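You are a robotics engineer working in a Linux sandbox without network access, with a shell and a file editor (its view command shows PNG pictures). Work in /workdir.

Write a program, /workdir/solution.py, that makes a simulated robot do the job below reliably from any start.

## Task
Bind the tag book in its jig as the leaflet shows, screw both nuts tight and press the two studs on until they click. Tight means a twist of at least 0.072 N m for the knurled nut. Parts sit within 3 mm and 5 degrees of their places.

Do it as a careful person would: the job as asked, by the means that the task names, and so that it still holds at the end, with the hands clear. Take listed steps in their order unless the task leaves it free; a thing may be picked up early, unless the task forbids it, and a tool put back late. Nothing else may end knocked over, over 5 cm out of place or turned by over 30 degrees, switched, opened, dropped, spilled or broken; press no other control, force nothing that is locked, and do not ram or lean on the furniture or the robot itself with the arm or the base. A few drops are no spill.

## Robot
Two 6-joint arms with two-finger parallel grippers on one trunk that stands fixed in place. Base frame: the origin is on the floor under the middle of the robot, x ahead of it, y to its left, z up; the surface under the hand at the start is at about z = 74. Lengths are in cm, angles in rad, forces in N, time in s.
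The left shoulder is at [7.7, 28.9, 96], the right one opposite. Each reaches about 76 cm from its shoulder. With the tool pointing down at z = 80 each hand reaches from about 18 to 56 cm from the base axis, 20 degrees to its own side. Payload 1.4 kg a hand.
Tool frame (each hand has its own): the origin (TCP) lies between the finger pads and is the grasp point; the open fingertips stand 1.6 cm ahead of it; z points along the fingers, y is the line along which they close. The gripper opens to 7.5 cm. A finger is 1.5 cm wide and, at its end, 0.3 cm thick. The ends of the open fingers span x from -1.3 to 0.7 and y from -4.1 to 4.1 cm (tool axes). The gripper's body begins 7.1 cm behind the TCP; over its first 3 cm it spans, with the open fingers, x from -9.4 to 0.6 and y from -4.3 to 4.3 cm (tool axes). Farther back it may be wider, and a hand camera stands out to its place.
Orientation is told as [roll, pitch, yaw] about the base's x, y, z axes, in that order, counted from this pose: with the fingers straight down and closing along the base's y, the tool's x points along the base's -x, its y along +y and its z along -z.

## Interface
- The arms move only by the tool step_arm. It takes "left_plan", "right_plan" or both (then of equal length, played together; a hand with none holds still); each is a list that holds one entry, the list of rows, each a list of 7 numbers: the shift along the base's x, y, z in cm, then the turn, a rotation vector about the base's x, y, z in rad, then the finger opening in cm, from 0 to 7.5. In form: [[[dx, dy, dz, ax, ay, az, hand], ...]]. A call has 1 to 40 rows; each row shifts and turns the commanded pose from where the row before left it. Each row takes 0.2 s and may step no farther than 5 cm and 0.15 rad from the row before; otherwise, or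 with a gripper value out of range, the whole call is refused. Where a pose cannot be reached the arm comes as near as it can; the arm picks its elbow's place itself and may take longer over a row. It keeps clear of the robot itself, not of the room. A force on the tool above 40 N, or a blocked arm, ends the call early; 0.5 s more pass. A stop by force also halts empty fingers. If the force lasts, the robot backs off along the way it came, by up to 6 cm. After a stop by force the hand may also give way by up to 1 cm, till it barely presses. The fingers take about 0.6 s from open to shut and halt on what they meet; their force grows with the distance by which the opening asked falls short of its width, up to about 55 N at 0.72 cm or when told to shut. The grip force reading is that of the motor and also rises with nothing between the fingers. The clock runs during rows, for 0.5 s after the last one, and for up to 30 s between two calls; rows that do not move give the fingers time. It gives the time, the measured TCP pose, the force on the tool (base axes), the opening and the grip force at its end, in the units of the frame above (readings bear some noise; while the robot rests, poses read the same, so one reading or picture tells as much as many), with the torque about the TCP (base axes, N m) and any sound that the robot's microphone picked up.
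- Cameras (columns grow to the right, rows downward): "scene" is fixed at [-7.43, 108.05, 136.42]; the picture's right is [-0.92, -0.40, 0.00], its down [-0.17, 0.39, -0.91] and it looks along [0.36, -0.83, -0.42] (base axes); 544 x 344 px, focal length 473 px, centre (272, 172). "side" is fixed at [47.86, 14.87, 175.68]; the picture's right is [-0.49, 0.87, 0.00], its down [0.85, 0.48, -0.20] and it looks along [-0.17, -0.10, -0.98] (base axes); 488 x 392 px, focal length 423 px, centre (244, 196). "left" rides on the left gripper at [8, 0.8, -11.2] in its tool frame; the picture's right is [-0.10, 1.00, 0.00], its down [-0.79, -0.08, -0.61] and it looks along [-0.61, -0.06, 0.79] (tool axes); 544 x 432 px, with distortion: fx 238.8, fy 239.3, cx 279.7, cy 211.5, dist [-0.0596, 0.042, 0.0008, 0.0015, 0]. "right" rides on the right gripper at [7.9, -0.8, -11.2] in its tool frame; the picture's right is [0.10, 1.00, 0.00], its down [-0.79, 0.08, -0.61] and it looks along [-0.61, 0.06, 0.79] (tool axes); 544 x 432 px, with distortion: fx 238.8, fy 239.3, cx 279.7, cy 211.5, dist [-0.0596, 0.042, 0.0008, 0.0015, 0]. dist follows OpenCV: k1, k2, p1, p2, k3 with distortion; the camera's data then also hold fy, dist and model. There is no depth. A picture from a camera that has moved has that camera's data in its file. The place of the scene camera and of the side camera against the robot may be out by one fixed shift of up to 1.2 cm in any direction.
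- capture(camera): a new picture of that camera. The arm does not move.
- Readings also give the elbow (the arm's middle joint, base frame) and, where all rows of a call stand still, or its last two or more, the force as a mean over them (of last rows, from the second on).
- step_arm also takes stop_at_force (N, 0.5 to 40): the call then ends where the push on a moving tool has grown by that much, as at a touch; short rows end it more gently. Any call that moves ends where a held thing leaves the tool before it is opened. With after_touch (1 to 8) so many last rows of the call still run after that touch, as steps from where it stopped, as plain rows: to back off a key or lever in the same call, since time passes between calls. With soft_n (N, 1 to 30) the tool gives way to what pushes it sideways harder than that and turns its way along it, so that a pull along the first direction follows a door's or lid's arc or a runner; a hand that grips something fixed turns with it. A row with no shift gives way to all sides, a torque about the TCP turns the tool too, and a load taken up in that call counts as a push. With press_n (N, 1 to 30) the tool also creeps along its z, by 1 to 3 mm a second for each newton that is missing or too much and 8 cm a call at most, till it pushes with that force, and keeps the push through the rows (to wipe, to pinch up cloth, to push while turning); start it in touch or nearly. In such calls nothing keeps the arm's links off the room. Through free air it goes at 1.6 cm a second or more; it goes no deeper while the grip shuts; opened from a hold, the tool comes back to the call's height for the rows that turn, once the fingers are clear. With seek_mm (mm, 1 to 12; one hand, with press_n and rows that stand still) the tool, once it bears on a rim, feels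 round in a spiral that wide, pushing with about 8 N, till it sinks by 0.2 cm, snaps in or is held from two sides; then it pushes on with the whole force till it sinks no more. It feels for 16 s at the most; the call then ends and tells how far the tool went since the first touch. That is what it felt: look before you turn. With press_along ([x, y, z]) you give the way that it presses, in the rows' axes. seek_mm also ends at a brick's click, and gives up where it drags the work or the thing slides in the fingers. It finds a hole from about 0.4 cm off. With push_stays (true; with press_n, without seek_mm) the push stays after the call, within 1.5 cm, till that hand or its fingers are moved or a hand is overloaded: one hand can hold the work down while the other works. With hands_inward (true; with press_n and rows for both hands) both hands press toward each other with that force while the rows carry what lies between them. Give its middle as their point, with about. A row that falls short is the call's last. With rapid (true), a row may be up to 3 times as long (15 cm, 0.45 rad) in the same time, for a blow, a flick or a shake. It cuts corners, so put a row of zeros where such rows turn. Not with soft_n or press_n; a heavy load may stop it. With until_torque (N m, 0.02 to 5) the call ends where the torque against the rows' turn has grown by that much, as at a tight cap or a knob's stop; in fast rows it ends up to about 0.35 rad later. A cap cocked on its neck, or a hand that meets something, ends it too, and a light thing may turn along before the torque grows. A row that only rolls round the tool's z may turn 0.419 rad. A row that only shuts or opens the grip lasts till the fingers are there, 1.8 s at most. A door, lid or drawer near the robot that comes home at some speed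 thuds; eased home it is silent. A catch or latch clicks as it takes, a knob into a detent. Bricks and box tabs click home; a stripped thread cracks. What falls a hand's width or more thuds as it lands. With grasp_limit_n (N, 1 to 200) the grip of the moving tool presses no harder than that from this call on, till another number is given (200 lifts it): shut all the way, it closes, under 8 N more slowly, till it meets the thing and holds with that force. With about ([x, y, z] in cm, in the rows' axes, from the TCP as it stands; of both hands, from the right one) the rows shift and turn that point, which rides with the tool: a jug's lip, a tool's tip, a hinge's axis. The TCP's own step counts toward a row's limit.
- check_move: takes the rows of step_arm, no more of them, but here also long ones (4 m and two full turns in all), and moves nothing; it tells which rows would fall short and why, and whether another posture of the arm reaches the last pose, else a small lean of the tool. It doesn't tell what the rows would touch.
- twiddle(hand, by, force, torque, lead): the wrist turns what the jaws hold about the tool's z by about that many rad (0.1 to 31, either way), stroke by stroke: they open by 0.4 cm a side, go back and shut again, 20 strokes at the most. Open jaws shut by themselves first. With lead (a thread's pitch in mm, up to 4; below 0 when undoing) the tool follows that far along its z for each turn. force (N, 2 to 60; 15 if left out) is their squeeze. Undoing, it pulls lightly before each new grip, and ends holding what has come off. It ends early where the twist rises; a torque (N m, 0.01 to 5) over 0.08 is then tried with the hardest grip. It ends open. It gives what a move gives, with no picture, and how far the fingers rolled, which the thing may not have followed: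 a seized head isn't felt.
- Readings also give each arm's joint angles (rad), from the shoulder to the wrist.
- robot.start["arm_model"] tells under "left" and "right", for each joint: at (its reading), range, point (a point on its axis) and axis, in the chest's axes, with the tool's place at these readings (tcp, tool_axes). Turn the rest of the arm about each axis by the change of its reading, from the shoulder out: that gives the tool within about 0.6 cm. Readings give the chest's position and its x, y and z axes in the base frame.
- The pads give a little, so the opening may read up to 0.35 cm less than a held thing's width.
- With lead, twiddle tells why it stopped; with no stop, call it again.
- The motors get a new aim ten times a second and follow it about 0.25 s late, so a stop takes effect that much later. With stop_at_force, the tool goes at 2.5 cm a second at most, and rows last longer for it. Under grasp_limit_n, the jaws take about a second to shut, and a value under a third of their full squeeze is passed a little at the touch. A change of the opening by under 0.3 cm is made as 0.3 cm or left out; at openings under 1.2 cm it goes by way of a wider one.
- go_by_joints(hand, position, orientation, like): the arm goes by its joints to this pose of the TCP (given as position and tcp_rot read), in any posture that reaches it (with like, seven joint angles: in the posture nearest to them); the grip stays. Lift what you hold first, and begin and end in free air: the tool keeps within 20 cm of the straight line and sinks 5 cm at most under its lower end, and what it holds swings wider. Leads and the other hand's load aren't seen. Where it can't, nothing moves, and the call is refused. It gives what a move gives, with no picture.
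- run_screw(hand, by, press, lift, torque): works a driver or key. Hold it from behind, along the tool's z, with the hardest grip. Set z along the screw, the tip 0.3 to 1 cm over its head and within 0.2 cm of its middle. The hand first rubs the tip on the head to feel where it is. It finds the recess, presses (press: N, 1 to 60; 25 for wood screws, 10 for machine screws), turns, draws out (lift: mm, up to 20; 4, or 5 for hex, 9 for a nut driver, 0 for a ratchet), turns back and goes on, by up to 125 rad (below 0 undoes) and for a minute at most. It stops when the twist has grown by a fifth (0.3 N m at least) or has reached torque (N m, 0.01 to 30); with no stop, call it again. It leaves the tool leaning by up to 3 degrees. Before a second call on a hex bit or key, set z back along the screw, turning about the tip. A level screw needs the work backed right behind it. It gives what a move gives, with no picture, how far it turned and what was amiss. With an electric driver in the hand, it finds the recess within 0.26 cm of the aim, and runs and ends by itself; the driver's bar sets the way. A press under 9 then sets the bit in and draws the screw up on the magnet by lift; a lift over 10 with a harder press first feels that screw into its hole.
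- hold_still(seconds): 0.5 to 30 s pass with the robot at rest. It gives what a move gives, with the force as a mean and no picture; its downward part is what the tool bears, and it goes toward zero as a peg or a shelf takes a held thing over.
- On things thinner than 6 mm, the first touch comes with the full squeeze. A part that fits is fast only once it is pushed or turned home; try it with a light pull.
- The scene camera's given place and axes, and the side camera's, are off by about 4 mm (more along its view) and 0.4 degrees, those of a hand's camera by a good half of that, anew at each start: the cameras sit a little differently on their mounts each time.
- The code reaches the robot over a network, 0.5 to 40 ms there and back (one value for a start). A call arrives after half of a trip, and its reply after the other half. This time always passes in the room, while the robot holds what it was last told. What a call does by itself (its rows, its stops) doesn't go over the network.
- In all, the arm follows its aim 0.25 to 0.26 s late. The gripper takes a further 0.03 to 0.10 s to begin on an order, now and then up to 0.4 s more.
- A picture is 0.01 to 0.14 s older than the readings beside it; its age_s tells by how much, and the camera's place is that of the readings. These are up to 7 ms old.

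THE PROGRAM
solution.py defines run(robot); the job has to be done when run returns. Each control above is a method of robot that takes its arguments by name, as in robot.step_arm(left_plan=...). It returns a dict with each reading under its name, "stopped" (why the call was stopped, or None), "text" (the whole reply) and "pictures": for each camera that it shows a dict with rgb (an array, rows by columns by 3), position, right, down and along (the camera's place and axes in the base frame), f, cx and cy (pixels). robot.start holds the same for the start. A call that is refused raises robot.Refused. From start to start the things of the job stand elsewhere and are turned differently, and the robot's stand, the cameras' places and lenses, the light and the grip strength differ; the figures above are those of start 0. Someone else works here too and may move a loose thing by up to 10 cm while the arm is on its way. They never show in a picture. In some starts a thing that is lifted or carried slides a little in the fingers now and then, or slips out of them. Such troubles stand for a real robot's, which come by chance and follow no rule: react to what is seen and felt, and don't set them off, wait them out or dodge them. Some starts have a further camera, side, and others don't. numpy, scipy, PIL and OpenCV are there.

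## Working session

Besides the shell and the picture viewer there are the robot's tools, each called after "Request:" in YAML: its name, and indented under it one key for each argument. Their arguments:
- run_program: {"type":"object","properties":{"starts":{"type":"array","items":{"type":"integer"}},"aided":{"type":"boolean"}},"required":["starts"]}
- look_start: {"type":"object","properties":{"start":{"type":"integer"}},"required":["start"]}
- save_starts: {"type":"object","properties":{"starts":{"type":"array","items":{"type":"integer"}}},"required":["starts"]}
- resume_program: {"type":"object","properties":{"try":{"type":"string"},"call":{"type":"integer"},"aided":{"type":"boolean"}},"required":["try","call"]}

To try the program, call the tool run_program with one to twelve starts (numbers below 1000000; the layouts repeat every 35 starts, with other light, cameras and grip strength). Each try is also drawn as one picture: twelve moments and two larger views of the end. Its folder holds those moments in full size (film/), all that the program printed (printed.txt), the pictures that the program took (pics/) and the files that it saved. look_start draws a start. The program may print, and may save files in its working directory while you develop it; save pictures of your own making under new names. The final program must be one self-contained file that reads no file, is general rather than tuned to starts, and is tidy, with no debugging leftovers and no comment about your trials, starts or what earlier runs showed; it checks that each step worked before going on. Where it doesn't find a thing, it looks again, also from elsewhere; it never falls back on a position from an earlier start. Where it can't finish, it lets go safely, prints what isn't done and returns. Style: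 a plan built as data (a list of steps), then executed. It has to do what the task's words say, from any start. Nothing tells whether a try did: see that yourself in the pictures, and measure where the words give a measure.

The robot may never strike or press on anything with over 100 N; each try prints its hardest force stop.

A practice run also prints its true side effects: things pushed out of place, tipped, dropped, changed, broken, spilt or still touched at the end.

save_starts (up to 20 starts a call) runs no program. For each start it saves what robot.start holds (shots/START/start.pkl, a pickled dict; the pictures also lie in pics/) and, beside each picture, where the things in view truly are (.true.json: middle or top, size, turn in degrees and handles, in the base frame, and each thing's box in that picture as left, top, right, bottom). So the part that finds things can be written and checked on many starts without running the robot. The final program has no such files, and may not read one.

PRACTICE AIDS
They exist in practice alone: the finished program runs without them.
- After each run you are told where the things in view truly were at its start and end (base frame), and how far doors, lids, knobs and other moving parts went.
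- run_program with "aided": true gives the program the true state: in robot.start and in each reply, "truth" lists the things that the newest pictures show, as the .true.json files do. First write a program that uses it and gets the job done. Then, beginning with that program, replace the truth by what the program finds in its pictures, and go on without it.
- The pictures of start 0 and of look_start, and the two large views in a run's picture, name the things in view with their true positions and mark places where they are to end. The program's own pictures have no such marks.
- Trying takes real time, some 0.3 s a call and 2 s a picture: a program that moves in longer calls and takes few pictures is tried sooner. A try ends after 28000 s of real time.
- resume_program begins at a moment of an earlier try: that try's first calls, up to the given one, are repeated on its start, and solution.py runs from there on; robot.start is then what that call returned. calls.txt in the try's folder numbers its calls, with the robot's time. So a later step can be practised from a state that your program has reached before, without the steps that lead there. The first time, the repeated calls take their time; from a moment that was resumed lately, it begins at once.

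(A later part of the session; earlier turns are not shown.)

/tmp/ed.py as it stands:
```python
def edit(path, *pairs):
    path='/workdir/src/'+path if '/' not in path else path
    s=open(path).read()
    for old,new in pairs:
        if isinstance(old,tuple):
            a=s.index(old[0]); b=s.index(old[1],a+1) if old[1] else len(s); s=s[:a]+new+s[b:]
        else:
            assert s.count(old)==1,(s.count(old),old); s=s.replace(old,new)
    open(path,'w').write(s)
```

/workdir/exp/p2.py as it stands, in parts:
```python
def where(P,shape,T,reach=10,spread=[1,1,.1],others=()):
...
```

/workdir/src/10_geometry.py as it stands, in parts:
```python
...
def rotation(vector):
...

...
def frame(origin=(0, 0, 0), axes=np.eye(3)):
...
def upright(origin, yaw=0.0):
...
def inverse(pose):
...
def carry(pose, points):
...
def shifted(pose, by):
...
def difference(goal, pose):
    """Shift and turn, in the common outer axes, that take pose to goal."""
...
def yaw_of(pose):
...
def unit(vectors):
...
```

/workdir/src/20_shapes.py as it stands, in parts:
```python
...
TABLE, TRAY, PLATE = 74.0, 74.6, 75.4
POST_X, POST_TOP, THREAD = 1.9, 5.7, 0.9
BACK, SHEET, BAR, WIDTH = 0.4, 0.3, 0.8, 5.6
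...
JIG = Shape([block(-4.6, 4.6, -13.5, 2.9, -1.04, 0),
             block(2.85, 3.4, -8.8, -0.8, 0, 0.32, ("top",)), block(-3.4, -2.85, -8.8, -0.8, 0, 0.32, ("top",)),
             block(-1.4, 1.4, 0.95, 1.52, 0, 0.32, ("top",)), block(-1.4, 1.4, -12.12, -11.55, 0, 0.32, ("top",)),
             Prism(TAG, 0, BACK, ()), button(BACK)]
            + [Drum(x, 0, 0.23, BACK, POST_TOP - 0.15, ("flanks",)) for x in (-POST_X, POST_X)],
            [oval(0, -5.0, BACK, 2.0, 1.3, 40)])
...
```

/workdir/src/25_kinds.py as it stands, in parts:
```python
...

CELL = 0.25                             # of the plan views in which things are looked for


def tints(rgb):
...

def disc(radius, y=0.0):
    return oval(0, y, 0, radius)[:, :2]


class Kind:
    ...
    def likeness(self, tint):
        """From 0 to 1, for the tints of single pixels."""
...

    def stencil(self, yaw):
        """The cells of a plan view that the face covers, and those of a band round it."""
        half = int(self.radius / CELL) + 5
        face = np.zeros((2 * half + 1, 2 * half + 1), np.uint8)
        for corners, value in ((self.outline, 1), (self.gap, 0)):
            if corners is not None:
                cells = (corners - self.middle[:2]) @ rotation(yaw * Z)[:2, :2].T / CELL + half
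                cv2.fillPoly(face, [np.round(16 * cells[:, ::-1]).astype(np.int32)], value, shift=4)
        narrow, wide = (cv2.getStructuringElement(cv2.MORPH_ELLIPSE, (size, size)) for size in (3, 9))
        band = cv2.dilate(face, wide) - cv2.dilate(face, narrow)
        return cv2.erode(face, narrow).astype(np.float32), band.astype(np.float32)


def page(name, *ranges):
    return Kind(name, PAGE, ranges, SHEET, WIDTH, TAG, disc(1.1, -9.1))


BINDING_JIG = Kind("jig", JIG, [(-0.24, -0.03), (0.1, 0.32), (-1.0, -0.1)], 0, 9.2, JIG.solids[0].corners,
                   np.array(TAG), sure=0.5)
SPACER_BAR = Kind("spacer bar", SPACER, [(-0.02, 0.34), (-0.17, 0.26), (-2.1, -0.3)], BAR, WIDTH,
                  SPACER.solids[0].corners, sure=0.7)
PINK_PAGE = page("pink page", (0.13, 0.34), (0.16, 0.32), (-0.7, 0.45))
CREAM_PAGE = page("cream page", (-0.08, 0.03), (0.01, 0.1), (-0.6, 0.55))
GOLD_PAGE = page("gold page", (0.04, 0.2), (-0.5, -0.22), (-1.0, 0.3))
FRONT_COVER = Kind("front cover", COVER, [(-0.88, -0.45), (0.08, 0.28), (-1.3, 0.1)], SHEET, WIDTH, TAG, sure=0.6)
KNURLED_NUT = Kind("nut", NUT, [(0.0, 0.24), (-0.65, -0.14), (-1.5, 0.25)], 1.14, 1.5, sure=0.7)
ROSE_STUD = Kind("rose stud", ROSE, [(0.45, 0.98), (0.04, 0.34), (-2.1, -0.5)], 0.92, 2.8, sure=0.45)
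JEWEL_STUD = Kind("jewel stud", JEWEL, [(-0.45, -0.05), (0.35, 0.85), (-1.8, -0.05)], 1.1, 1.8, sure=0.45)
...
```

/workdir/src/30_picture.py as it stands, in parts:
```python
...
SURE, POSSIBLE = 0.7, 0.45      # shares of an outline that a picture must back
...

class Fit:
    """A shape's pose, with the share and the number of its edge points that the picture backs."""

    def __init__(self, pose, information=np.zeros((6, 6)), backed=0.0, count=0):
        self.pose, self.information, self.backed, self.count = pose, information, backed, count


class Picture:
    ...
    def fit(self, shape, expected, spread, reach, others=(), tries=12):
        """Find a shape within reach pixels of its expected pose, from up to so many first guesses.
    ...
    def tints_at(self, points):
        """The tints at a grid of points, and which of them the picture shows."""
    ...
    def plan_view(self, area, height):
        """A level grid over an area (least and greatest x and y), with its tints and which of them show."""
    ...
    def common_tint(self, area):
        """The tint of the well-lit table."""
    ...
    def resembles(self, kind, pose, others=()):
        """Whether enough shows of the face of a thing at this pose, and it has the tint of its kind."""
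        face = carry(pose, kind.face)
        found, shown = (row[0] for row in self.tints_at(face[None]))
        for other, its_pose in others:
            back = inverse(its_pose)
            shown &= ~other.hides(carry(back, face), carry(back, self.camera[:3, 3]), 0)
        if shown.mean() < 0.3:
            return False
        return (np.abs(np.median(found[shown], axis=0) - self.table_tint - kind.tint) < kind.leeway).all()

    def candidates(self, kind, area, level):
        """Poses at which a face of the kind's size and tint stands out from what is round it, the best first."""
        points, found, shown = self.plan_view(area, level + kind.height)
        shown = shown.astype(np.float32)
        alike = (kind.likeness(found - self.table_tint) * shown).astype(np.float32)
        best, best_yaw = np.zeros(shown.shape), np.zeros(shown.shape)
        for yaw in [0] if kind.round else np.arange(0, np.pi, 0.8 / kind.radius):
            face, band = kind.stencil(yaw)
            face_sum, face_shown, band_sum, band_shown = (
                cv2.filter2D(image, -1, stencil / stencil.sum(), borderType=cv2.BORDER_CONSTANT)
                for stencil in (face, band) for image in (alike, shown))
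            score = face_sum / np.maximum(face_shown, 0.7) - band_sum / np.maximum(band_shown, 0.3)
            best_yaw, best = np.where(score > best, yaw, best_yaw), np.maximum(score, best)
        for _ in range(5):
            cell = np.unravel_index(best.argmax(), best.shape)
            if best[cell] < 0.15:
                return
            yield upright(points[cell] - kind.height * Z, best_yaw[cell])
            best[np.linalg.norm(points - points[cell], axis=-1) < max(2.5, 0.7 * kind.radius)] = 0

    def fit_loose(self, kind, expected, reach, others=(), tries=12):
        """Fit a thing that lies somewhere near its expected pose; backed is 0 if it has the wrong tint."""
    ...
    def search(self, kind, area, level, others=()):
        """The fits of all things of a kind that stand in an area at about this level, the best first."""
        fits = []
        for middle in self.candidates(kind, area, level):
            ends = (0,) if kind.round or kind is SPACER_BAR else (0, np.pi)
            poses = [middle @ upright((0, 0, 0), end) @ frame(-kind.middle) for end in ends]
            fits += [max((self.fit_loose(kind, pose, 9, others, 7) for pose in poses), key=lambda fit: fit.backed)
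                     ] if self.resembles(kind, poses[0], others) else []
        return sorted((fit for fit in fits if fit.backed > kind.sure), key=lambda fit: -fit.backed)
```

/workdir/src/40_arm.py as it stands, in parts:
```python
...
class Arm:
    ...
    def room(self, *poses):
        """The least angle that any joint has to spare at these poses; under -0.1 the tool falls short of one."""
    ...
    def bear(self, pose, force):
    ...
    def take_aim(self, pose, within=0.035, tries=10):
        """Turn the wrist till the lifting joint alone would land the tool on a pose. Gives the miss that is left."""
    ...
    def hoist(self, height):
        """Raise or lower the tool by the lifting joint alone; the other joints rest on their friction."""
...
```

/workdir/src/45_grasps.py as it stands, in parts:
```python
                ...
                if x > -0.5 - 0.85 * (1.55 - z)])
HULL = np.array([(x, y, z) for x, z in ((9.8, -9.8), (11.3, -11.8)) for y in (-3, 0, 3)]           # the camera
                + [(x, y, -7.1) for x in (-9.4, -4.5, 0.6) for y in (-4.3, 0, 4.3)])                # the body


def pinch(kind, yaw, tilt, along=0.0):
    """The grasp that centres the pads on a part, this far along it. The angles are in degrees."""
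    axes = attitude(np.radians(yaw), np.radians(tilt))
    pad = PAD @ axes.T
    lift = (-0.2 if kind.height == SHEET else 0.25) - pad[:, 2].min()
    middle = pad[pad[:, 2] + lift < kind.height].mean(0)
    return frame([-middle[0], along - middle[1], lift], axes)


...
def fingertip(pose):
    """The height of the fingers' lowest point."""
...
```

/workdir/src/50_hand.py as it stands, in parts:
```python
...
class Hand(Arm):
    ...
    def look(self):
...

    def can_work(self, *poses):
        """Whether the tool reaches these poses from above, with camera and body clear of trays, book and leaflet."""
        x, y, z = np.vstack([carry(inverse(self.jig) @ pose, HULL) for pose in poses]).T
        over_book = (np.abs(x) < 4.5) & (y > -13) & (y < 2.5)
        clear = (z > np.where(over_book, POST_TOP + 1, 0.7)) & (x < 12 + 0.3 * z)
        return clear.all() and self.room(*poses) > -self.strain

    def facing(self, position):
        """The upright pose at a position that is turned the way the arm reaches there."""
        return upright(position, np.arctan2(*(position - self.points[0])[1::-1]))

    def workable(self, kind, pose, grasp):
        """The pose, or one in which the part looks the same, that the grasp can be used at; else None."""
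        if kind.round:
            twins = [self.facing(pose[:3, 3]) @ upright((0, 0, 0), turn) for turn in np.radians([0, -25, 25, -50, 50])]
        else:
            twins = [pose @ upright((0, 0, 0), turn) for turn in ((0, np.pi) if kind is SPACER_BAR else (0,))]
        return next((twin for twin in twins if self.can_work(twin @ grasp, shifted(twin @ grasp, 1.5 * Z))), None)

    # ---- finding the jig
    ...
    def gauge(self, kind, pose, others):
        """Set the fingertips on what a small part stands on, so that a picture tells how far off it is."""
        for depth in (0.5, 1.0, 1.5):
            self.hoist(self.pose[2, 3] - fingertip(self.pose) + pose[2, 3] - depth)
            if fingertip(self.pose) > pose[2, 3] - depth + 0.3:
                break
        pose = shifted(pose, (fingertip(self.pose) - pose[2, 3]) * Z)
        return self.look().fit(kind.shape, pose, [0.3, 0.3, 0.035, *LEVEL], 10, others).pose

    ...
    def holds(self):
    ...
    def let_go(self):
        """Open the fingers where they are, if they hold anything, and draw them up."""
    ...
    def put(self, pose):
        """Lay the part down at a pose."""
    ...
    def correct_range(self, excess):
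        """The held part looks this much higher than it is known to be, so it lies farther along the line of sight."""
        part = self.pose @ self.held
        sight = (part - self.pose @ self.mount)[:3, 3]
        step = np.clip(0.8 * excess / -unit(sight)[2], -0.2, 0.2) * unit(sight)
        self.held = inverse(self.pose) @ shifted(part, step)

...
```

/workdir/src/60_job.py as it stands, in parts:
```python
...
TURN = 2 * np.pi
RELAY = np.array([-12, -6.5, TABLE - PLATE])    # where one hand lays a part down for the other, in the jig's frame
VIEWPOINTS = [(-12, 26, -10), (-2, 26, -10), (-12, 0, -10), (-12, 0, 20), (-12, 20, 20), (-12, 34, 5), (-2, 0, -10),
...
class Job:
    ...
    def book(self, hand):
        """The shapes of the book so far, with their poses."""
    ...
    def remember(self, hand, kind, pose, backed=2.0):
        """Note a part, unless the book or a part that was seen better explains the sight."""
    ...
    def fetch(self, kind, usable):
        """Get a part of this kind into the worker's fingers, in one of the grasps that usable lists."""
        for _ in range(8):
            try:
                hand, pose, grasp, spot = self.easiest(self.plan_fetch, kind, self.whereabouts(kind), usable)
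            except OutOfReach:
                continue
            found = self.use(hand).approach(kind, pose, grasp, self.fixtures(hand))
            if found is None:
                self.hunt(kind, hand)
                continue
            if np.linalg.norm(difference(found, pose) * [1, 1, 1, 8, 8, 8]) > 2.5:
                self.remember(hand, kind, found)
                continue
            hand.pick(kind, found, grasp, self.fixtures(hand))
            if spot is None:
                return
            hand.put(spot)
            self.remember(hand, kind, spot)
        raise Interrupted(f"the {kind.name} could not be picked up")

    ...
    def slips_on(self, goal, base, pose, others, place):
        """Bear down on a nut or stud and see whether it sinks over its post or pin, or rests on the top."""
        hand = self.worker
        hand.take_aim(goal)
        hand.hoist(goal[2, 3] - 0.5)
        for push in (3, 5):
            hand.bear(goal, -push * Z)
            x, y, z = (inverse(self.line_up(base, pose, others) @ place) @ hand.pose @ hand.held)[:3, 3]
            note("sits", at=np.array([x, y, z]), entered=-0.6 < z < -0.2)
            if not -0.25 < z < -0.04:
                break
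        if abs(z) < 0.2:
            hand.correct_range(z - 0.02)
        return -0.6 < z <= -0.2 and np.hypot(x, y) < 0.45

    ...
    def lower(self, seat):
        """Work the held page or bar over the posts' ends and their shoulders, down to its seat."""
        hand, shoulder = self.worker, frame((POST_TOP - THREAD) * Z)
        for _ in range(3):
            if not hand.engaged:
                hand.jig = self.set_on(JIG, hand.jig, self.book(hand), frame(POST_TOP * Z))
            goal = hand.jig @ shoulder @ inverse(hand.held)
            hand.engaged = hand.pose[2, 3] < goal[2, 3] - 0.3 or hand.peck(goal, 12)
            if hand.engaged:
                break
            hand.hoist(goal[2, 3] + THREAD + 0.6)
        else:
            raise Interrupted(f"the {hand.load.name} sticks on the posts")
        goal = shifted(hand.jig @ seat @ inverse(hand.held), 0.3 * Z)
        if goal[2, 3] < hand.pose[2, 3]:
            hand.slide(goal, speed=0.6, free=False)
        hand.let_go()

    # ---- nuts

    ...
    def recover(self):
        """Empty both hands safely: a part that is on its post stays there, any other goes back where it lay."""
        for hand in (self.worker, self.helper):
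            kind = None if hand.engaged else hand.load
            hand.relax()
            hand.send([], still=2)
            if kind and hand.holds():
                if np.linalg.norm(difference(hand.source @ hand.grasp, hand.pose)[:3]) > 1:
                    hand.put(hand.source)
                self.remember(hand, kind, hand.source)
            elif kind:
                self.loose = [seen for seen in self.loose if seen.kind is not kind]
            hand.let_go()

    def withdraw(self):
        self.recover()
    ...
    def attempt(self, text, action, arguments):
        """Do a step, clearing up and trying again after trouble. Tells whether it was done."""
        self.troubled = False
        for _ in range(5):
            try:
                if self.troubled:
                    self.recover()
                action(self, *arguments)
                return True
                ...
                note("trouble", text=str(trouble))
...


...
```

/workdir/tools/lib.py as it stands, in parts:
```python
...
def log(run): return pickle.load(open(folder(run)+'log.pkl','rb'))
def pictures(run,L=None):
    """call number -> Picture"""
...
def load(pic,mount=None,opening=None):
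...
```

```bash
cd /workdir/tools && python3 sm.py 034 | cut -c1-700; cat n21.py; python3 - <<'EOF'
from lib import *
np.set_printoptions(precision=1)
for d in sorted(glob.glob('/workdir/runs/034_start*')):
    r=d.split('start')[-1]; L=log('034:'+r)
    print(r,[ (e['n'],(e['at']*10).round(1).tolist()) for e in L if e['kind']=='sits'])
EOF
```

```text
106 |0@0 |1@26 0 s0 z0.4/0.90 |2@59 0 s5 z1.5/0.95 |3@95 0 s0 z0.2/0.94 |4@130 1 s7 z1.6/0.94 |5@190 0 s0 z0.1/0.87 |6@244 0 s3 z1.4/0.90 |7@274 0 s0 z0.4/0.84 |8@325 T366 none 0 s2 z1.2/0.93 |9@407 ^1.2 in-3.8 N6.13/0.30-0.16 z-0.1/0.95 |10@560 in-3.9 N6.20/0.29-0.15 z0.4/0.87 |11@728 ^1.3 in-3.9 P18snap z0.5/0.75 |12@791 ^1.7 in-4.2 P18snap z0.9/0.90 |13@841 |14@847 | pics 132 wall 3028 cpu 43 capwall 147 t0 8072
111 |0@0 |1@28 0 s1 z1.1/0.94 |2@79 0 s0 z1.6/0.97 |3@104 0 s2 z0.9/0.90 |4@136 0 s0 z1.4/0.96 |5@193 0 s0 z0.5/0.91 |6@221 0 s3 z1.2/0.90 |7@247 1 s8 z-0.1/0.87 |8@302 0 s1 z1.5/0.96 |9@353 in-3.3 N6.19/0.25-0.14 z0.1/0.97 |10@514 in-3.5 N6.11/0.28-0.10 z0.4/0.94 |11@663 in-4.1 P18snap z0.9/0.82 |12@703 in-3.9 P18snap z2.7/0.90 |13@772 |14@778 | pics 123 wall 2631 cpu 40 capwall 139 t0 8100
114 |0@0 |1@28 0 s7 z3.0/0.91 |2@109 T119 none T136 none 0 s0 z2.2/0.93 |3@173 0 s0 z0.6/0.91 |4@203 T234 none T311 none T431 none T529 none T592 |5@592 | pics 146 wall 1579 cpu 73 capwall 163 t0 8071
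116 |0@0 |1@26 0 s0 z0.4/0.83 |2@84 0 s0 z2.5/0.87 |3@119 0 s0 z-0.0/0.80 |4@172 0 s1 z3.0/0.86 |5@229 0 s0 z-0.1/0.71 |6@255 1 s0 z2.4/0.82 |7@288 0 s0 z0.2/0.68 |8@318 0 s9 z1.4/0.86 |9@385 in-5.0 N6.17/0.31-0.12 z-0.5/0.98 |10@530 ^1.5 in-3.9 N6.17/0.24-0.10 z0.7/0.94 |11@660 in-4.2 P18snap z1.6/0.82 |12@705 ^0.2 ^0.2 ^0.3 in-4.3 P18snap z0.8/0.95 |13@766 |14@772 | pics 130 wall 2761 cpu 49 capwall 155 t0 8101
121 |0@0 |1@28 1 s3 z0.7/0.88 |2@86 0 s0 z1.5/0.92 |3@114 0 s2 z0.3/0.90 |4@145 0 s0 z1.5/0.93 |5@195 0 s0 z-0.0/0.87 |6@222 0 s0 z1.5/0.87 |7@249 1 s0 z0.6/0.90 |8@302 0 s3 z1.2/0.93 |9@361 ^0.9 ^0.5 in-4.0 N6.16/0.23-0.13 z0.3/0.97 |10@522 ^-6.1 in-3.3 in-2.7 ^-6.1 ^-7.1 ^2.4 ^1.5 ^-0.6 in-4.8 N6.16/0.22-0.10 z0.4/0.98 |11@799 ^1.0 in-3.6 P18snap z2.2/0.75 |12@870 ^1.0 in-4.5 P18snap z3.1/0.84 |13@919 |14@925 | pics 148 wall 3246 cpu 44 capwall 164 t0 8043
122 |0@0 |1@26 0 s0 z0.0/0.96 |2@78 0 s0 z1.3/0.97 |3@110 0 s0 z0.4/0.96 |4@139 0 s1 z1.6/0.97 |5@205 0 s0 z0.6/0.78 |6@231 1 s0 z1.1/0.92 |7@264 0 s0 z0.5/0.85 |8@314 0 s!12 0 s!12 0 s9 z1.2/0.92 |9@429 ^0.5 in-4.1 N6.30/0.32-0.19 z0.0/0.95 |10@614 in-4.0 N6.29/0.36-0.15 z0.1/0.98 |11@798 ^1.1 in-4.2 P18snap z1.2/0.93 |12@871 in-4.7 P18snap z1.2/0.84 |13@909 |14@915 | pics 133 wall 4017 cpu 40 capwall 151 t0 8043
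124 |0@0 |1@28 1 s0 z0.3/0.94 |2@82 0 s0 z1.4/0.97 |3@109 0 s5 z0.3/0.90 |4@142 2 s0 z1.7/0.99 |5@199 0 s2 z0.9/0.79 |6@236 0 s0 z1.7/0.91 |7@264 0 s2 z0.3/0.90 |8@318 0 s6 z1.2/0.94 |9@373 in-3.2 N6.20/0.24-0.13 z0.1/0.94 |10@488 T512 none in-3.1 N6.20/0.26-0.11 z1.2/0.95 |11@671 in-4.1 P18snap z0.4/0.78 |12@707 in-3.9 P18snap z1.3/0.95 |13@781 |14@787 | pics 128 wall 2748 cpu 44 capwall 142 t0 8103
129 |0@0 |1@28 0 s0 z0.4/0.85 |2@66 0 s0 z1.2/0.97 |3@98 0 s0 z0.5/0.96 |4@132 0 s0 z1.8/0.99 |5@179 0 s0 z0.3/0.86 |6@234 0 s0 z1.2/0.91 |7@263 2 s0 z0.4/0.89 |8@320 1 s9 z1.0/0.96 |9@377 in-2.9 N6.11/0.28-0.12 z0.3/0.95 |10@489 ^1.2 in-4.1 N6.11/0.28-0.12 z0.4/0.97 |11@643 in-3.6 P21snap z0.4/0.88 |12@688 in-3.6 P18snap z2.4/0.90 |13@752 |14@758 | pics 121 wall 2687 cpu 37 capwall 139 t0 8100
137 |0@0 |1@28 0 s0 z1.3/0.96 |2@77 0 s0 z1.7/0.96 |3@104 1 s1 z0.6/0.89 |4@157 1 s0 z1.4/0.97 |5@208 0 s0 z0.9/0.81 |6@241 0 s0 z1.0/0.87 |7@270 0 s0 z0.4/0.84 |8@300 !3 1 s3 z1.0/0.97 |9@363 in-3.4 N6.17/0.26-0.11 z-0.1/0.95 |10@505 ^0.5 ^0.9 in-3.5 N6.17/0.22-0.10 z0.1/0.92 |11@632 T700 none ^2.5 ^2.5 ^2.4 ^2.4 ^2.5 ^2.5 ^2.5 ^-1.9 in-2.0 P18snap z0.9/0.56 |12@817 ^0.6 ^0.1 ^0.3 ^0.1 ^0.2 ^0.3 in-4.4 P18snap z1.3/0.95 |13@904 |14@910 | pics 169 wall 3111 cpu 44 capwall 193 t0 8043
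39 |0@0 |1@28 1 s7 z6.9/0.85 T92 z5.5/0.93 z2.5/0.92 |2@110 0 s2 z2.0/0.95 |3@146 0 s5 z0.7/0.90 |4@182 0 s0 z1.3/1.00 |5@232 0 s0 z-0.2/0.91 |6@261 0 s0 z0.7/0.90 |7@289 0 s0 z2.4/0.81 |8@345 0 s0 z1.2/0.87 |9@392 ^1.0 in-4.1 N6.01/0.26-0.12 z-0.4/0.95 |10@561 in-3.8 N6.12/0.27-0.13 z0.2/0.92 |11@730 in-3.4 P18snap z0.5/0.95 |12@768 in-4.1 P18snap z1.7/0.98 |13@811 |14@817 | pics 119 wall 2982 cpu 42 capwall 137 t0 8073
45 |0@0 |1@28 0 s7 z1.2/0.95 |2@91 0 s1 z1.7/0.96 |3@119 1 s2 z0.4/0.89 |4@149 2 s1 z1.5/0.94 |5@210 0 s1 z0.4/0.84 |6@242 0 s1 z1.3/0.88 |7@270 0 s0 z0.5/0.86 |8@320 0 s7 z1.9/0.94 |9@378 in-3.2 N6.17/0.28-0.12 z0.0/0.95 |10@494 in-3.8 N6.17/0.21-0.11 z0.2/0.90 |11@634 in-4.4 P18snap z0.6/0.74 |12@671 ^1.1 in-4.3 P18snap z1.5/0.88 |13@755 |14@761 | pics 123 wall 2618 cpu 36 capwall 145 t0 8042
62 |0@0 |1@28 0 s2 z0.6/0.96 |2@86 0 s0 z1.5/0.98 |3@114 0 s0 z0.2/0.91 |4@143 1 s3 z1.5/0.91 |5@196 0 s0 z0.4/0.93 |6@227 0 s0 z1.1/0.93 |7@259 0 s3 z-0.3/0.79 |8@320 1 s1 z0.6/0.97 |9@376 in-3.5 N6.20/0.29-0.18 z0.4/0.98 |10@576 ^0.5 in-3.6 N6.26/0.29-0.15 z0.4/0.98 |11@748 in-3.6 P18snap z0.3/0.77 |12@820 ^1.3 in-4.2 P18snap z1.0/0.90 |13@866 |14@872 | pics 127 wall 3235 cpu 42 capwall 140 t0 8071
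from lib import *
np.set_printoptions(precision=1)
# gauge: calls before it, force, and the error of the part's height at the first sits
for d in sorted(glob.glob('/workdir/runs/%s_start*'%sys.argv[1])):
    r=d.split('start')[-1]; L=log(sys.argv[1]+':'+r); calls={e['n']:e for e in L if e['kind']=='call'}; last=None; step=0
    for e in L:
        if e['kind']=='step': step=e['index']
        if e['kind']=='fit' and e['by'][-1]=='gauge':
            n=e['n']; s=calls[n]['kw']['camera']; zs=[calls[k]['r'][s+'_position'][2] for k in (n-3,n-2,n-1)]; fz=calls[n-1]['r'][s+'_ft_force'][2]
            T=e['camera']@inverse(e['mount'])
            last='%s %s %d%s %s dz %.2f %.2f F %.0f tip %.2f b%.2f tilt %d'%(r,step,n,s[0],e['shape'],zs[1]-zs[0],zs[2]-zs[1],fz,fingertip(T),e['backed'],np.degrees(np.arccos(-T[2,2])))
        if e['kind']=='fit' and e['shape']=='COVER' and e['by'][-1]=='line_up' and last:
            C=e['camera']@e['pose']; N=e['camera']@e['others'][-1][1]; nm={9:'knurled nut',10:'knurled nut',11:'red rose stud',12:'blue jewel stud'}[step]
            loc=np.array({9:[1.9,0,.9],10:[-1.9,0,.9],11:[0,-5,.9],12:[0,-9.2,.9]}[step])
            T=calls[e['n']]['r'].get('truth',[]); n=[t for t in T if t['name']==nm]; c=[t for t in T if t['name']=='teal front cover']
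            if n and c and N[2,3]<82.5:
                s=unit((N[:3,3]-e['camera'][:3,3])*[1,1,0]); A=np.array([s,np.cross(Z,s),Z]); est=A@(N[:3,3]-carry(C,loc))*10
                n=max(n,key=lambda t:t['centre'][2]); c=c[0]; y=np.radians((c['yaw']+45)%90-45); post=carry(upright(c['centre'],y),(loc+[0,5.3,-.45]))
                print(last,'err',est-A@(np.array(n['centre'])-n['size'][2]/2*Z-post)*10); last=None
106 [(438, [1.5, 0.6, 1.2]), (445, [-0.5, 0.4, -3.8]), (620, [-0.3, -0.1, -3.9]), (776, [0.4, 0.2, 1.3]), (782, [-0.7, 0.3, -3.9]), (819, [-0.0, 0.0, 1.7]), (832, [-1.1, -0.4, -4.2])]
111 [(397, [-0.5, 0.1, -3.3]), (578, [-1.1, 0.2, -3.5]), (694, [-0.9, 0.3, -4.1]), (763, [-0.5, -0.5, -3.9])]
114 []
116 [(443, [1.4, -0.6, -5.0]), (556, [4.3, -4.3, 1.5]), (573, [-0.5, 0.4, -3.9]), (696, [-2.5, 0.0, -4.2]), (739, [-0.0, 0.5, 0.2]), (744, [0.0, 0.3, 0.2]), (749, [-0.0, 0.3, 0.3]), (757, [-1.4, -0.5, -4.3])]
121 [(392, [0.5, -0.7, 0.9]), (399, [-0.1, -0.9, 0.5]), (405, [-0.1, 0.9, -4.0]), (595, [4.5, -3.4, -6.1]), (608, [4.6, -3.4, -3.3]), (622, [5.2, -3.0, -2.7]), (634, [5.8, -2.6, -6.1]), (648, [5.4, -1.7, -7.1]), (657, [1.2, 0.4, 2.4]), (668, [5.3, -2.9, 1.5]), (681, [-1.3, 0.2, -0.6]), (683, [-0.3, 0.8, -4.8]), (854, [0.4, 0.2, 1.0]), (861, [-1.0, -0.2, -3.6]), (899, [0.4, -0.2, 1.0]), (910, [-0.9, -0.8, -4.5])]
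122 [(462, [1.8, -0.3, 0.5]), (468, [-0.5, -1.0, -4.1]), (673, [-1.2, -0.3, -4.0]), (856, [0.5, 0.1, 1.1]), (862, [-1.1, 0.5, -4.2]), (900, [-1.2, -0.3, -4.7])]
124 [(400, [-0.7, 0.0, -3.2]), (583, [-1.5, 0.1, -3.1]), (698, [-0.8, -0.2, -4.1]), (772, [-0.6, -0.6, -3.9])]
129 [(404, [-1.1, 0.5, -2.9]), (549, [4.2, -5.4, 1.2]), (558, [-0.3, -0.0, -4.1]), (678, [-1.3, -0.1, -3.6]), (743, [-0.8, -0.6, -3.6])]
137 [(418, [-0.8, 0.4, -3.4]), (533, [0.8, -0.5, 0.5]), (538, [0.4, -0.4, 0.9]), (545, [-1.1, 0.4, -3.5]), (746, [0.6, -0.7, 2.5]), (758, [0.8, 0.1, 2.5]), (763, [1.1, 0.0, 2.4]), (770, [-0.6, 0.1, 2.4]), (777, [1.9, 0.3, 2.5]), (788, [1.2, 2.3, 2.5]), (798, [1.2, -0.9, 2.5]), (806, [-2.7, -0.4, -1.9]), (808, [-2.6, -0.4, -2.0]), (846, [1.2, 0.3, 0.6]), (853, [0.1, 0.3, 0.1]), (861, [0.3, 0.5, 0.3]), (869, [-1.4, 0.4, 0.1]), (877, [1.8, 0.8, 0.2]), (887, [0.3, 2.0, 0.3]), (895, [-1.1, -0.6, -4.4])]
39 [(426, [0.9, -0.9, 1.0]), (433, [-0.5, -0.3, -4.1]), (615, [-1.5, -0.1, -3.8]), (759, [-2.6, 0.5, -3.4]), (802, [-2.1, -0.6, -4.1])]
45 [(407, [-0.4, -0.0, -3.2]), (547, [-0.9, 0.3, -3.8]), (662, [-0.4, -0.1, -4.4]), (737, [0.4, 0.6, 1.1]), (746, [-0.0, -0.5, -4.3])]
62 [(434, [-1.7, 0.3, -3.5]), (608, [5.6, -3.1, 0.5]), (622, [-1.6, 0.1, -3.6]), (811, [-1.1, -0.4, -3.6]), (850, [0.0, -0.7, 1.3]), (857, [-1.2, -0.6, -4.2])]
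```

```bash
cd /workdir/tools && cat n19.py; python3 n19.py 034:116 545 575 'knurled nut' | cut -c1-250; python3 n19.py 034:62 598 622 'knurled nut' | cut -c1-250
```

```text
from lib import *
np.set_printoptions(precision=1)
# n19.py run from to name: calls with tool pose and truth of a named part
L=log(sys.argv[1]); a,b=int(sys.argv[2]),int(sys.argv[3]); nm=sys.argv[4]; by={e['n']:e['by'] for e in L if e['kind']=='look'}
for e in L:
    if a<=e['n']<=b:
        if e['kind']=='call':
            r=e['r']; s='left' if 'left_plan' in e['kw'] or e['kw'].get('camera')=='left' else 'right'
            if e['name']=='capture':
                print(e['n'],'look',by.get(e['n']),[(t['centre'],t['yaw'],t.get('tilt')) for t in r.get('truth',[]) if nm in t['name']][:2],[(f['shape'],round(f['backed'],2)) for f in L if f['kind']=='fit' and f['n']==e['n']][:4])
            elif len(sys.argv)<6:
                T=toolpose(r,s); print(e['n'],s[0],len(e['kw'][s+'_plan'][0]),T[:3,3],np.degrees(r[s+'_tcp_rot']).round(),'open',r[s+'_opening'],'gf',r[s+'_grasp_force'],np.array(r[s+'_ft_force']).round(),r.get('heard') or '',(r['stopped'] or '')[:30])
        elif e['kind']=='trouble': print(e['n'],'TROUBLE',e['text'][:60])
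545 look take_hold [([47.0, 22.5, 75.3], -90.0, 0), ([43.9, 6.3, 80.9], -54.0, 0)] [('NUT', np.float64(0.97))]
546 l 3 [46.7 22.7 76.4] [  0. -13. -10.] open 1.36 gf 54.4 [-2.  1.  1.]  
547 l 8 [46.6 22.6 85.1] [  0. -13. -10.] open 1.36 gf 53.4 [-1.  0. -4.]  
548 look pick [([46.9, 22.5, 84.0], -90.0, 0), ([43.9, 6.3, 80.9], -54.0, 0)] [('NUT', np.float64(0.65))]
549 l 11 [40.1  6.4 85.2] [  1. -13.  10.] open 1.36 gf 54.3 [-5.  5. -0.]  
550 look line_up [([40.3, 6.3, 84.0], -69.0, 0), ([43.9, 6.3, 80.9], -54.0, 0)] [('NUT', np.float64(0.74)), ('COVER', np.float64(0.81))]
551 l 4 [39.9  6.5 83.1] [  2. -13.  11.] open 1.36 gf 54.7 [-2.  3.  1.]  
552 look line_up [([40.1, 6.4, 82.0], -69.0, 1), ([43.9, 6.3, 80.9], -54.0, 0)] [('NUT', np.float64(0.7)), ('COVER', np.float64(0.81))]
553 l 6 [40.   6.3 83. ] [  2. -13.  11.] open 1.36 gf 53.4 [-2.  2.  2.]  
554 l 10 [40.3  6.2 82.9] [  1. -14.  11.] open 1.36 gf 54.5 [-4.  4.  4.]  
555 l 4 [40.5  6.1 82.9] [  1. -14.  11.] open 1.36 gf 54.1 [-3.  3.  5.]  
556 look line_up [([40.7, 5.9, 81.8], -69.0, 1), ([43.8, 6.3, 80.9], -54.0, 0)] [('NUT', np.float64(0.78)), ('COVER', np.float64(0.8))]
557 l 7 [40.6  6.  83.3] [  0. -14.  11.] open 1.36 gf 54.0 [ 4. -3. -3.]  
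558 look line_up [([40.8, 5.8, 82.1], -69.0, 1), ([43.9, 6.3, 80.9], -54.0, 0)] [('NUT', np.float64(0.83)), ('COVER', np.float64(0.79))]
559 l 3 [39.7  6.5 83.4] [  2. -13.  10.] open 1.36 gf 54.2 [ 6. -2. -3.]  
560 look line_up [([39.9, 6.3, 82.2], -69.0, 1), ([43.9, 6.3, 80.9], -54.0, 0)] [('NUT', np.float64(0.75)), ('COVER', np.float64(0.83))]
561 l 6 [39.8  6.4 83.4] [  2. -14.  11.] open 1.36 gf 54.4 [ 8. -5. -0.]  
562 l 6 [39.9  6.3 83.5] [  2. -14.  11.] open 1.36 gf 53.8 [ 7. -3. -1.]  
563 l 6 [40.   6.3 83.5] [  2. -14.  10.] open 1.36 gf 54.1 [ 6. -4. -2.]  
564 l 6 [40.   6.3 83.5] [  2. -14.  10.] open 1.36 gf 53.9 [ 7. -5. -1.]  
565 l 6 [39.9  6.5 83.4] [  2. -14.  10.] open 1.36 gf 54.2 [ 5. -4. -2.]  
566 l 6 [39.9  6.4 83.4] [  2. -14.  10.] open 1.36 gf 54.1 [ 2. -2. -1.]  
567 l 6 [40.   6.3 83.5] [  1. -14.  10.] open 1.36 gf 54.0 [ 6. -5. -0.]  
568 l 6 [40.1  6.3 83.5] [  2. -14.  10.] open 1.36 gf 54.6 [ 5. -4. -2.]  
569 l 6 [39.9  6.4 83.5] [  2. -14.  10.] open 1.36 gf 54.4 [ 4. -3. -3.]  
570 l 6 [39.9  6.4 83.5] [  2. -14.  10.] open 1.36 gf 53.7 [ 4. -2. -1.]  
571 l 12 [39.8  6.5 82.6] [  3. -13.  10.] open 1.36 gf 53.9 [-2.  2.  2.]  
572 l 4 [39.8  6.5 82.5] [  3. -13.  10.] open 1.36 gf 53.6 [-1.  2.  3.]  
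573 look line_up [([40.0, 6.3, 81.4], -68.0, 0), ([43.8, 6.3, 80.9], -54.0, 0)] [('NUT', np.float64(0.91)), ('COVER', np.float64(0.85))]
574 l 21 [40.4  6.9 82.5] [  -2.  -15. -123.] open 1.36 gf 53.8 [-8.  4.  2.]  
575 l 1 [40.4  6.8 82.5] [  -2.  -15. -124.] open 1.36 gf 53.9 [-2.  1. -0.]  
598 l 6 [49.3 -3.9 82.9] [ -3. -33.  -6.] open 1.37 gf 55.9 [1. 0. 3.]  
599 l 6 [49.3 -4.  83. ] [ -3. -33.  -6.] open 1.37 gf 55.5 [0. 0. 3.]  
600 l 6 [49.3 -4.1 82.8] [ -3. -33.  -6.] open 1.37 gf 56.3 [ 2. -3.  2.]  
601 l 6 [49.4 -4.1 82.8] [ -3. -34.  -6.] open 1.37 gf 55.9 [0. 2. 1.]  
602 l 6 [49.4 -4.  82.8] [ -3. -34.  -6.] open 1.37 gf 55.6 [0. 1. 3.]  
603 l 6 [49.4 -4.  82.8] [ -3. -34.  -6.] open 1.37 gf 56.0 [-3.  3.  1.]  
604 l 6 [49.4 -4.1 82.8] [ -3. -34.  -6.] open 1.37 gf 56.3 [-1.  2.  1.]  
605 l 6 [49.3 -3.9 82.8] [ -3. -33.  -6.] open 1.37 gf 55.7 [-4.  4.  1.]  
606 l 7 [49.6 -4.  82.7] [ -3. -34.  -6.] open 1.37 gf 55.7 [-8.  6.  3.]  
607 l 4 [49.6 -4.1 82.7] [ -3. -34.  -6.] open 1.37 gf 56.3 [-4.  3.  3.]  
608 look line_up [([50.7, -4.0, 81.8], -67.0, 1), ([53.8, -3.7, 80.9], -74.0, 0)] [('NUT', np.float64(0.74)), ('COVER', np.float64(0.85))]
609 l 8 [49.7 -4.1 83. ] [ -3. -34.  -5.] open 1.37 gf 55.7 [ 4. -3. -3.]  
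610 look line_up [([50.7, -4.1, 81.9], -67.0, 1), ([53.9, -3.7, 80.9], -74.0, 0)] [('NUT', np.float64(0.85)), ('COVER', np.float64(0.86))]
611 l 3 [49.1 -3.8 83.2] [ -3. -33.  -6.] open 1.37 gf 56.2 [ 5. -4. -2.]  
612 look line_up [([50.1, -3.7, 82.0], -67.0, 0), ([53.9, -3.7, 80.9], -74.0, 0)] [('NUT', np.float64(0.89)), ('COVER', np.float64(0.92))]
613 l 6 [49.1 -3.8 83.2] [ -2. -33.  -6.] open 1.37 gf 56.0 [ 5. -6. -4.]  
614 l 6 [49.2 -3.9 83.5] [ -2. -34.  -7.] open 1.37 gf 55.9 [ 7. -6. -1.]  
615 l 6 [49.1 -3.8 83.4] [ -2. -34.  -7.] open 1.37 gf 56.0 [ 2. -1. -3.]  
616 l 6 [49.2 -3.8 83.5] [ -2. -34.  -7.] open 1.37 gf 56.3 [ 3. -3. -2.]  
617 l 6 [49.1 -3.8 83.5] [ -2. -34.  -7.] open 1.37 gf 56.0 [ 0.  0. -2.]  
618 l 6 [49.2 -4.  83.6] [ -2. -34.  -6.] open 1.37 gf 55.8 [ 6. -5. -2.]  
619 l 6 [49.2 -3.9 83.5] [ -2. -34.  -6.] open 1.37 gf 56.5 [ 3. -2. -3.]  
620 l 10 [49.1 -3.7 82.7] [ -2. -33.  -6.] open 1.37 gf 56.1 [-4.  3.  2.]  
621 l 4 [49.  -3.8 82.3] [ -2. -33.  -6.] open 1.37 gf 55.8 [ 1. -1.  4.]  
622 look line_up [([50.0, -3.7, 81.4], -67.0, 0), ([53.8, -3.7, 81.0], -75.0, 0)] [('NUT', np.float64(0.95)), ('COVER', np.float64(0.91))]
```

```bash
cd /workdir/tools && python3 - <<'EOF'
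from ed import edit
edit('25_kinds.py',
('''def disc(radius, y=0.0):''','''def edge_field(image):
    """Which way edges run in an image, as the two parts of the doubled angle, and how strong they are."""
    x, y = (np.atleast_3d(cv2.Sobel(image.astype(np.float32), -1, *order)) / 8 for order in ((1, 0), (0, 1)))
    return np.sum([x * x - y * y, 2 * x * y, x * x + y * y], axis=-1)


def disc(radius, y=0.0):'''),
(('''    def stencil(self, yaw):''','''def page(name'''),'''    def stencil(self, yaw):
        """Weights for the cells of a plan view: on the face, in a band round it, and two for its rim's edge field."""
        half = int(self.radius / CELL) + 5
        whole, gap = np.zeros((2, 2 * half + 1, 2 * half + 1), np.float32)
        for corners, image in ((self.outline, whole), (self.gap, gap)):
            if corners is not None:
                cells = (corners - self.middle[:2]) @ rotation(yaw * Z)[:2, :2].T / CELL + half
                cv2.fillPoly(image, [np.round(16 * cells[:, ::-1]).astype(np.int32)], 1, shift=4)
        narrow, wide = (cv2.getStructuringElement(cv2.MORPH_ELLIPSE, (size, size)) for size in (3, 9))
        face, band = cv2.erode(whole * (1 - gap), narrow), cv2.dilate(whole, wide) - cv2.dilate(whole, narrow)
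        *rim, strength = edge_field(cv2.GaussianBlur(whole, (0, 0), 1))
        return face / face.sum(), band / band.sum(), rim / strength.sum()


'''),
('''CREAM_PAGE = page("cream page", (-0.08, 0.03), (0.01, 0.1), (-0.6, 0.55))''','''CREAM_PAGE = page("cream page", (-0.08, 0.03), (-0.02, 0.1), (-0.6, 0.55))'''),
('''CELL = 0.25                             # of the plan views in which things are looked for
''','''CELL = 0.25                             # of the plan views in which things are looked for
SHADOW = np.array([0, 0, 0.7])          # how much lower a tint may be under the hand
'''))
edit('30_picture.py',
('''        return (np.abs(np.median(found[shown], axis=0) - self.table_tint - kind.tint) < kind.leeway).all()
''','''        astray = np.median(found[shown], axis=0) - self.table_tint - kind.tint
        return np.all((astray > -kind.leeway - SHADOW) & (astray < kind.leeway))
'''),
(('''    def candidates(self''','''        for _ in range(5):'''),'''    def candidates(self, kind, area, level):
        """Poses at which a face of the kind's tint stands out, the best first: a small round one from what is round
        it, any other by edges along its rim."""
        points, found, shown = self.plan_view(area, level + kind.height)
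        shown = shown.astype(np.float32)
        alike = (kind.likeness(found - self.table_tint) * shown).astype(np.float32)
        *edges, strength = edge_field(found) * cv2.erode(shown, None)
        edges = edges / (strength + 0.001)
        best, best_yaw = np.zeros(shown.shape), np.zeros(shown.shape)
        for yaw in [0] if kind.round else np.arange(0, np.pi, 0.8 / kind.radius):
            face, band, rim = kind.stencil(yaw)
            score = weighed(alike, face) / np.maximum(weighed(shown, face), 0.7)
            if kind.round:
                score -= weighed(alike, band) / np.maximum(weighed(shown, band), 0.3)
            else:
                score = np.sqrt(np.abs(score)) * sum(map(weighed, edges, rim))
            best_yaw, best = np.where(score > best, yaw, best_yaw), np.maximum(score, best)
'''),
('''class Fit:''','''def weighed(image, weights):
    return cv2.filter2D(image, -1, weights, borderType=cv2.BORDER_CONSTANT)


class Fit:'''),
(('''            ends = (0,) if kind.round''','''        return sorted('''),'''            best = Fit(middle @ frame(-kind.middle), backed=POSSIBLE)
            if self.resembles(kind, best.pose, others):
                for turn in (0,) if kind.round or kind is SPACER_BAR else (0, np.pi, np.pi):
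                    pose = best.pose @ upright(kind.middle, turn) @ frame(-kind.middle)
                    best = max(best, self.fit_loose(kind, pose, 9, others, 7), key=lambda fit: fit.backed)
            fits.append(best)
'''))
edit('45_grasps.py',
(('''HULL = np.array''','''def pinch'''),'''HULL = np.array([(x, y, z) for x, z in ((9.8, -9.8), (11.3, -11.8)) for y in (-3, 0, 3)]           # the camera
                + [(x, y, -7.1) for x in (-9.4, -4.5, 0.6) for y in (-4.3, 0, 4.3)])                # the body
OPEN_FINGERS = np.array([(x, side * y, z) for side in (-1, 1) for x, y, z in (
    (-9.4, 3.75, -5.6), (-9.4, 6.75, -5.6), (-4.4, 6.75, -5.8), (0.65, 6.75, -6), (0.65, 5.5, -3.7), (-4.1, 4.5, -2.5))])


'''))
edit('50_hand.py',
(('''    def can_work(self''','''    def facing('''),'''    def clears(self, points, poses, margin):
        """Whether these points of the tool keep off the leaflet, the trays' contents and, by a margin, the book."""
        x, y, z = np.vstack([carry(inverse(self.jig) @ pose, points) for pose in poses]).T
        over_book = np.maximum(np.abs(x) - WIDTH / 2, np.abs(y + 5.3) - 6.2) < margin
        least = np.where(over_book, POST_TOP + 1, np.where((y > -18) & (y < 4), 0.7, 1.4))
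        return np.all((z > least) & (x < 12 + 0.3 * z))

    def can_work(self, *poses):
        """Whether the tool reaches these poses from above, with its camera and body clear."""
        return self.clears(HULL, poses, 1.7) and self.room(*poses) > -self.strain

'''),
('''        return next((twin for twin in twins if self.can_work(twin @ grasp, shifted(twin @ grasp, 1.5 * Z))), None)
''','''        return next((twin for twin in twins if self.clears(OPEN_FINGERS, [twin @ grasp], 0.6)
                     and self.can_work(twin @ grasp, shifted(twin @ grasp, 1.5 * Z))), None)
'''),
(('''        for depth in (0.5, 1.0, 1.5):''','''        return self.look().fit(kind.shape, pose, [0.3, 0.3, 0.035'''),'''        above = self.pose
        self.hoist(above[2, 3] - fingertip(above) + pose[2, 3] - 0.5)
        for _ in range(5):
            height = fingertip(self.pose)
            self.bear(above, -3 * Z)
            if fingertip(self.pose) > height - 0.1:
                break
        pose = shifted(pose, (fingertip(self.pose) - 0.06 - pose[2, 3]) * Z)
'''),
('''-0.2, 0.2) * unit(sight)''','''-0.3, 0.3) * unit(sight)'''))
edit('60_job.py',
('''RELAY = np.array([-12, -6.5''','''RELAY = np.array([-13, -6.5'''),
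('''        hand.take_aim(goal)
        hand.hoist(goal[2, 3] - 0.5)
''','''        if hand.pose[2, 3] < goal[2, 3] + 0.4:
            hand.hoist(goal[2, 3] + 0.6)
        hand.take_aim(goal)
        hand.hoist(goal[2, 3] - 0.5)
'''),
('''        if abs(z) < 0.2:
''','''        if -0.2 < z < 0.35 and np.hypot(x, y) < 0.7:
'''),
('''        for _ in range(3):
            if not hand.engaged:''','''        for _ in range(5):
            if not hand.engaged:'''),
(('''            if kind and hand.holds():''','''            hand.let_go()

    def withdraw'''),'''            if kind:
                if hand.holds() and np.linalg.norm(difference(hand.source @ hand.grasp, hand.pose)[:3]) > 1:
                    hand.put(hand.source)
                self.remember(hand, kind, hand.source)
'''),
('''        for _ in range(5):
            try:''','''        for _ in range(8):
            try:'''))
EOF
cat > n23.py <<'EOF'
from lib import *
import collections,time
# search on logged pictures against truth: found / missed / false
NAMES={'spacer bar':SPACER_BAR,'pink page':PINK_PAGE,'cream page':CREAM_PAGE,'gold page':GOLD_PAGE,'teal front cover':FRONT_COVER,'binding jig':BINDING_JIG,'knurled nut':KNURLED_NUT,'red rose stud':ROSE_STUD,'blue jewel stud':JEWEL_STUD}
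R=collections.Counter(); t0=time.process_time()
for run in sys.argv[1:]:
    L=log(run); pics=pictures(run,L); calls={e['n']:e for e in L if e['kind']=='call'}
    for e in L:
        if e['kind']!='look' or e['by'] not in('survey','spot_jig'): continue
        P=load(pics[e['n']],e['mount'],e['opening']); P.camera=e['camera']; P.table_tint=e['tint'] if e['tint'] is not None else P.common_tint((28,64,-48,48))
        T=calls[e['n']]['r'].get('truth',[]); J=[t for c in calls.values() for t in c['r'].get('truth',[]) if t['name']=='binding jig'][0]['centre']
        for name,K in NAMES.items():
            if (K is BINDING_JIG)!=(e['by']=='spot_jig') or (e['n']>30 and K is not CREAM_PAGE): continue
            y=e['camera'][1,3]; area=(J[0]-30,J[0]+16,y-28,y+28); level=PLATE if K is BINDING_JIG else TRAY+.4*(K.height==SHEET)
            fits=P.search(K,area,level,[] if K is BINDING_JIG else [(JIG,upright([J[0],J[1]+5.3,PLATE]))]); used=set()
            for t in T:
                if t['name']!=name or t['foot_top_z'][0]>75.65: continue
                pose=upright([*t['centre'][:2],t['foot_top_z'][0] if K is not BINDING_JIG else PLATE],np.radians(t['yaw']+90))@frame(-K.middle)
                hit=[i for i,f in enumerate(fits) if np.linalg.norm((f.pose-pose)[:2,3])<(4.5 if K is BINDING_JIG else 2.5)]; used|=set(hit)
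                if P.tints_at(carry(pose,K.face)[None])[1].mean()>.8 and abs(t['centre'][1]-y)<22:
                    R[name,'found' if hit else 'missed']+=1
                    if not hit: print(run,e['n'],'missed',name,t['centre'],[(f.pose[:3,3].round(1),round(f.backed,2)) for f in fits])
            for i,f in enumerate(fits):
                if i not in used: R[name,'false']+=1; print(run,e['n'],'false',name,f.pose[:3,3].round(1),round(np.degrees(yaw_of(f.pose))),round(f.backed,2))
print(sorted(R.items()),time.process_time()-t0)
EOF
(python3 n23.py 034:114 034:39 034:137 > /tmp/a.txt 2>&1 &  python3 n23.py 034:116 034:121 034:106 034:111 034:122 034:124 034:129 034:45 034:62 > /tmp/b.txt 2>&1; wait); cat /tmp/a.txt /tmp/b.txt | cut -c1-400
```

```text
034:114 4 false binding jig [58.4 13.8 73.6] -177 0.6
034:114 4 false binding jig [49.1 13.4 72.2] -175 0.56
034:114 12 false spacer bar [ 44.8 -43.   75. ] -1 0.73
034:114 14 false spacer bar [ 52.8 -43.2  75.3] -2 0.75
034:114 14 false spacer bar [ 58.9 -12.9  74.7] 2 0.71
034:114 18 false binding jig [46.8  7.2 76.8] -178 0.52
034:114 247 missed cream page [45.7, -5.2, 74.5] []
034:114 249 missed cream page [45.7, -5.2, 74.5] []
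034:114 307 false cream page [ 61.4 -15.4  75.8] -90 0.79
034:114 311 missed cream page [45.7, -5.2, 74.5] []
034:114 327 missed cream page [45.7, -5.2, 74.5] []
034:114 446 missed cream page [45.6, -5.4, 74.5] []
034:114 452 missed cream page [45.6, -5.4, 74.5] []
034:114 472 missed cream page [45.6, -5.4, 74.5] []
034:114 480 missed cream page [45.6, -5.4, 74.5] []
034:39 18 false binding jig [ 56.8 -14.5  74. ] 0 0.54
034:39 18 false binding jig [ 50.1 -15.7  74.8] -1 0.52
034:39 26 false knurled nut [45.6 26.  74.5] 0 0.82
034:39 28 false knurled nut [44.8 20.6 74.6] 0 0.74
[(('binding jig', 'false'), 5), (('binding jig', 'found'), 6), (('blue jewel stud', 'found'), 6), (('cream page', 'false'), 1), (('cream page', 'found'), 36), (('cream page', 'missed'), 8), (('gold page', 'found'), 5), (('knurled nut', 'false'), 2), (('knurled nut', 'found'), 12), (('pink page', 'found'), 6), (('red rose stud', 'found'), 6), (('spacer bar', 'false'), 3), (('spacer bar', 'found'), 
034:116 2 false binding jig [ 32.8 -30.   75.6] 172 0.57
034:116 10 false spacer bar [ 28.6 -39.5  75.2] 171 0.76
034:116 10 false knurled nut [ 32.  -27.9  74.6] 0 0.71
034:116 12 false spacer bar [ 42.  -42.1  74.3] 171 0.82
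034:116 24 missed knurled nut [47.0, 22.5, 75.3] []
034:121 26 false knurled nut [35.4 14.3 74.6] 0 0.86
034:106 10 missed spacer bar [41.6, -35.4, 75.0] [(array([ 50.7, -38.1,  74.3]), np.float64(0.87))]
034:106 24 false knurled nut [40.9 21.1 74.5] 0 0.78
034:111 12 false spacer bar [ 36.3 -32.   75.4] 88 0.73
034:111 14 false spacer bar [ 53.7 -35.2  74.4] -2 0.75
034:122 2 false binding jig [48.8 15.6 73.9] -174 0.53
034:122 10 false spacer bar [ 40.6 -39.3  75.4] 93 0.76
034:122 10 missed cream page [46.9, -26.0, 76.0] []
034:122 12 false spacer bar [ 54.9 -12.5  74.5] 1 0.72
034:122 16 false binding jig [45.2  9.9 76.5] -175 0.55
034:124 12 missed knurled nut [59.0, -7.8, 75.3] []
034:124 14 missed knurled nut [59.0, -7.8, 75.3] []
034:129 12 false spacer bar [ 30.5 -17.3  74.2] 76 0.82
034:45 12 false spacer bar [ 31.9 -29.3  74.4] 90 0.76
034:45 12 false spacer bar [ 31.9 -24.9  74.3] 90 0.75
034:45 26 missed pink page [48.0, 28.1, 76.0] []
[(('binding jig', 'false'), 3), (('binding jig', 'found'), 18), (('blue jewel stud', 'found'), 18), (('cream page', 'found'), 9), (('cream page', 'missed'), 1), (('gold page', 'found'), 11), (('knurled nut', 'false'), 3), (('knurled nut', 'found'), 33), (('knurled nut', 'missed'), 3), (('pink page', 'found'), 17), (('pink page', 'missed'), 1), (('red rose stud', 'found'), 18), (('spacer bar', 'fal
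```

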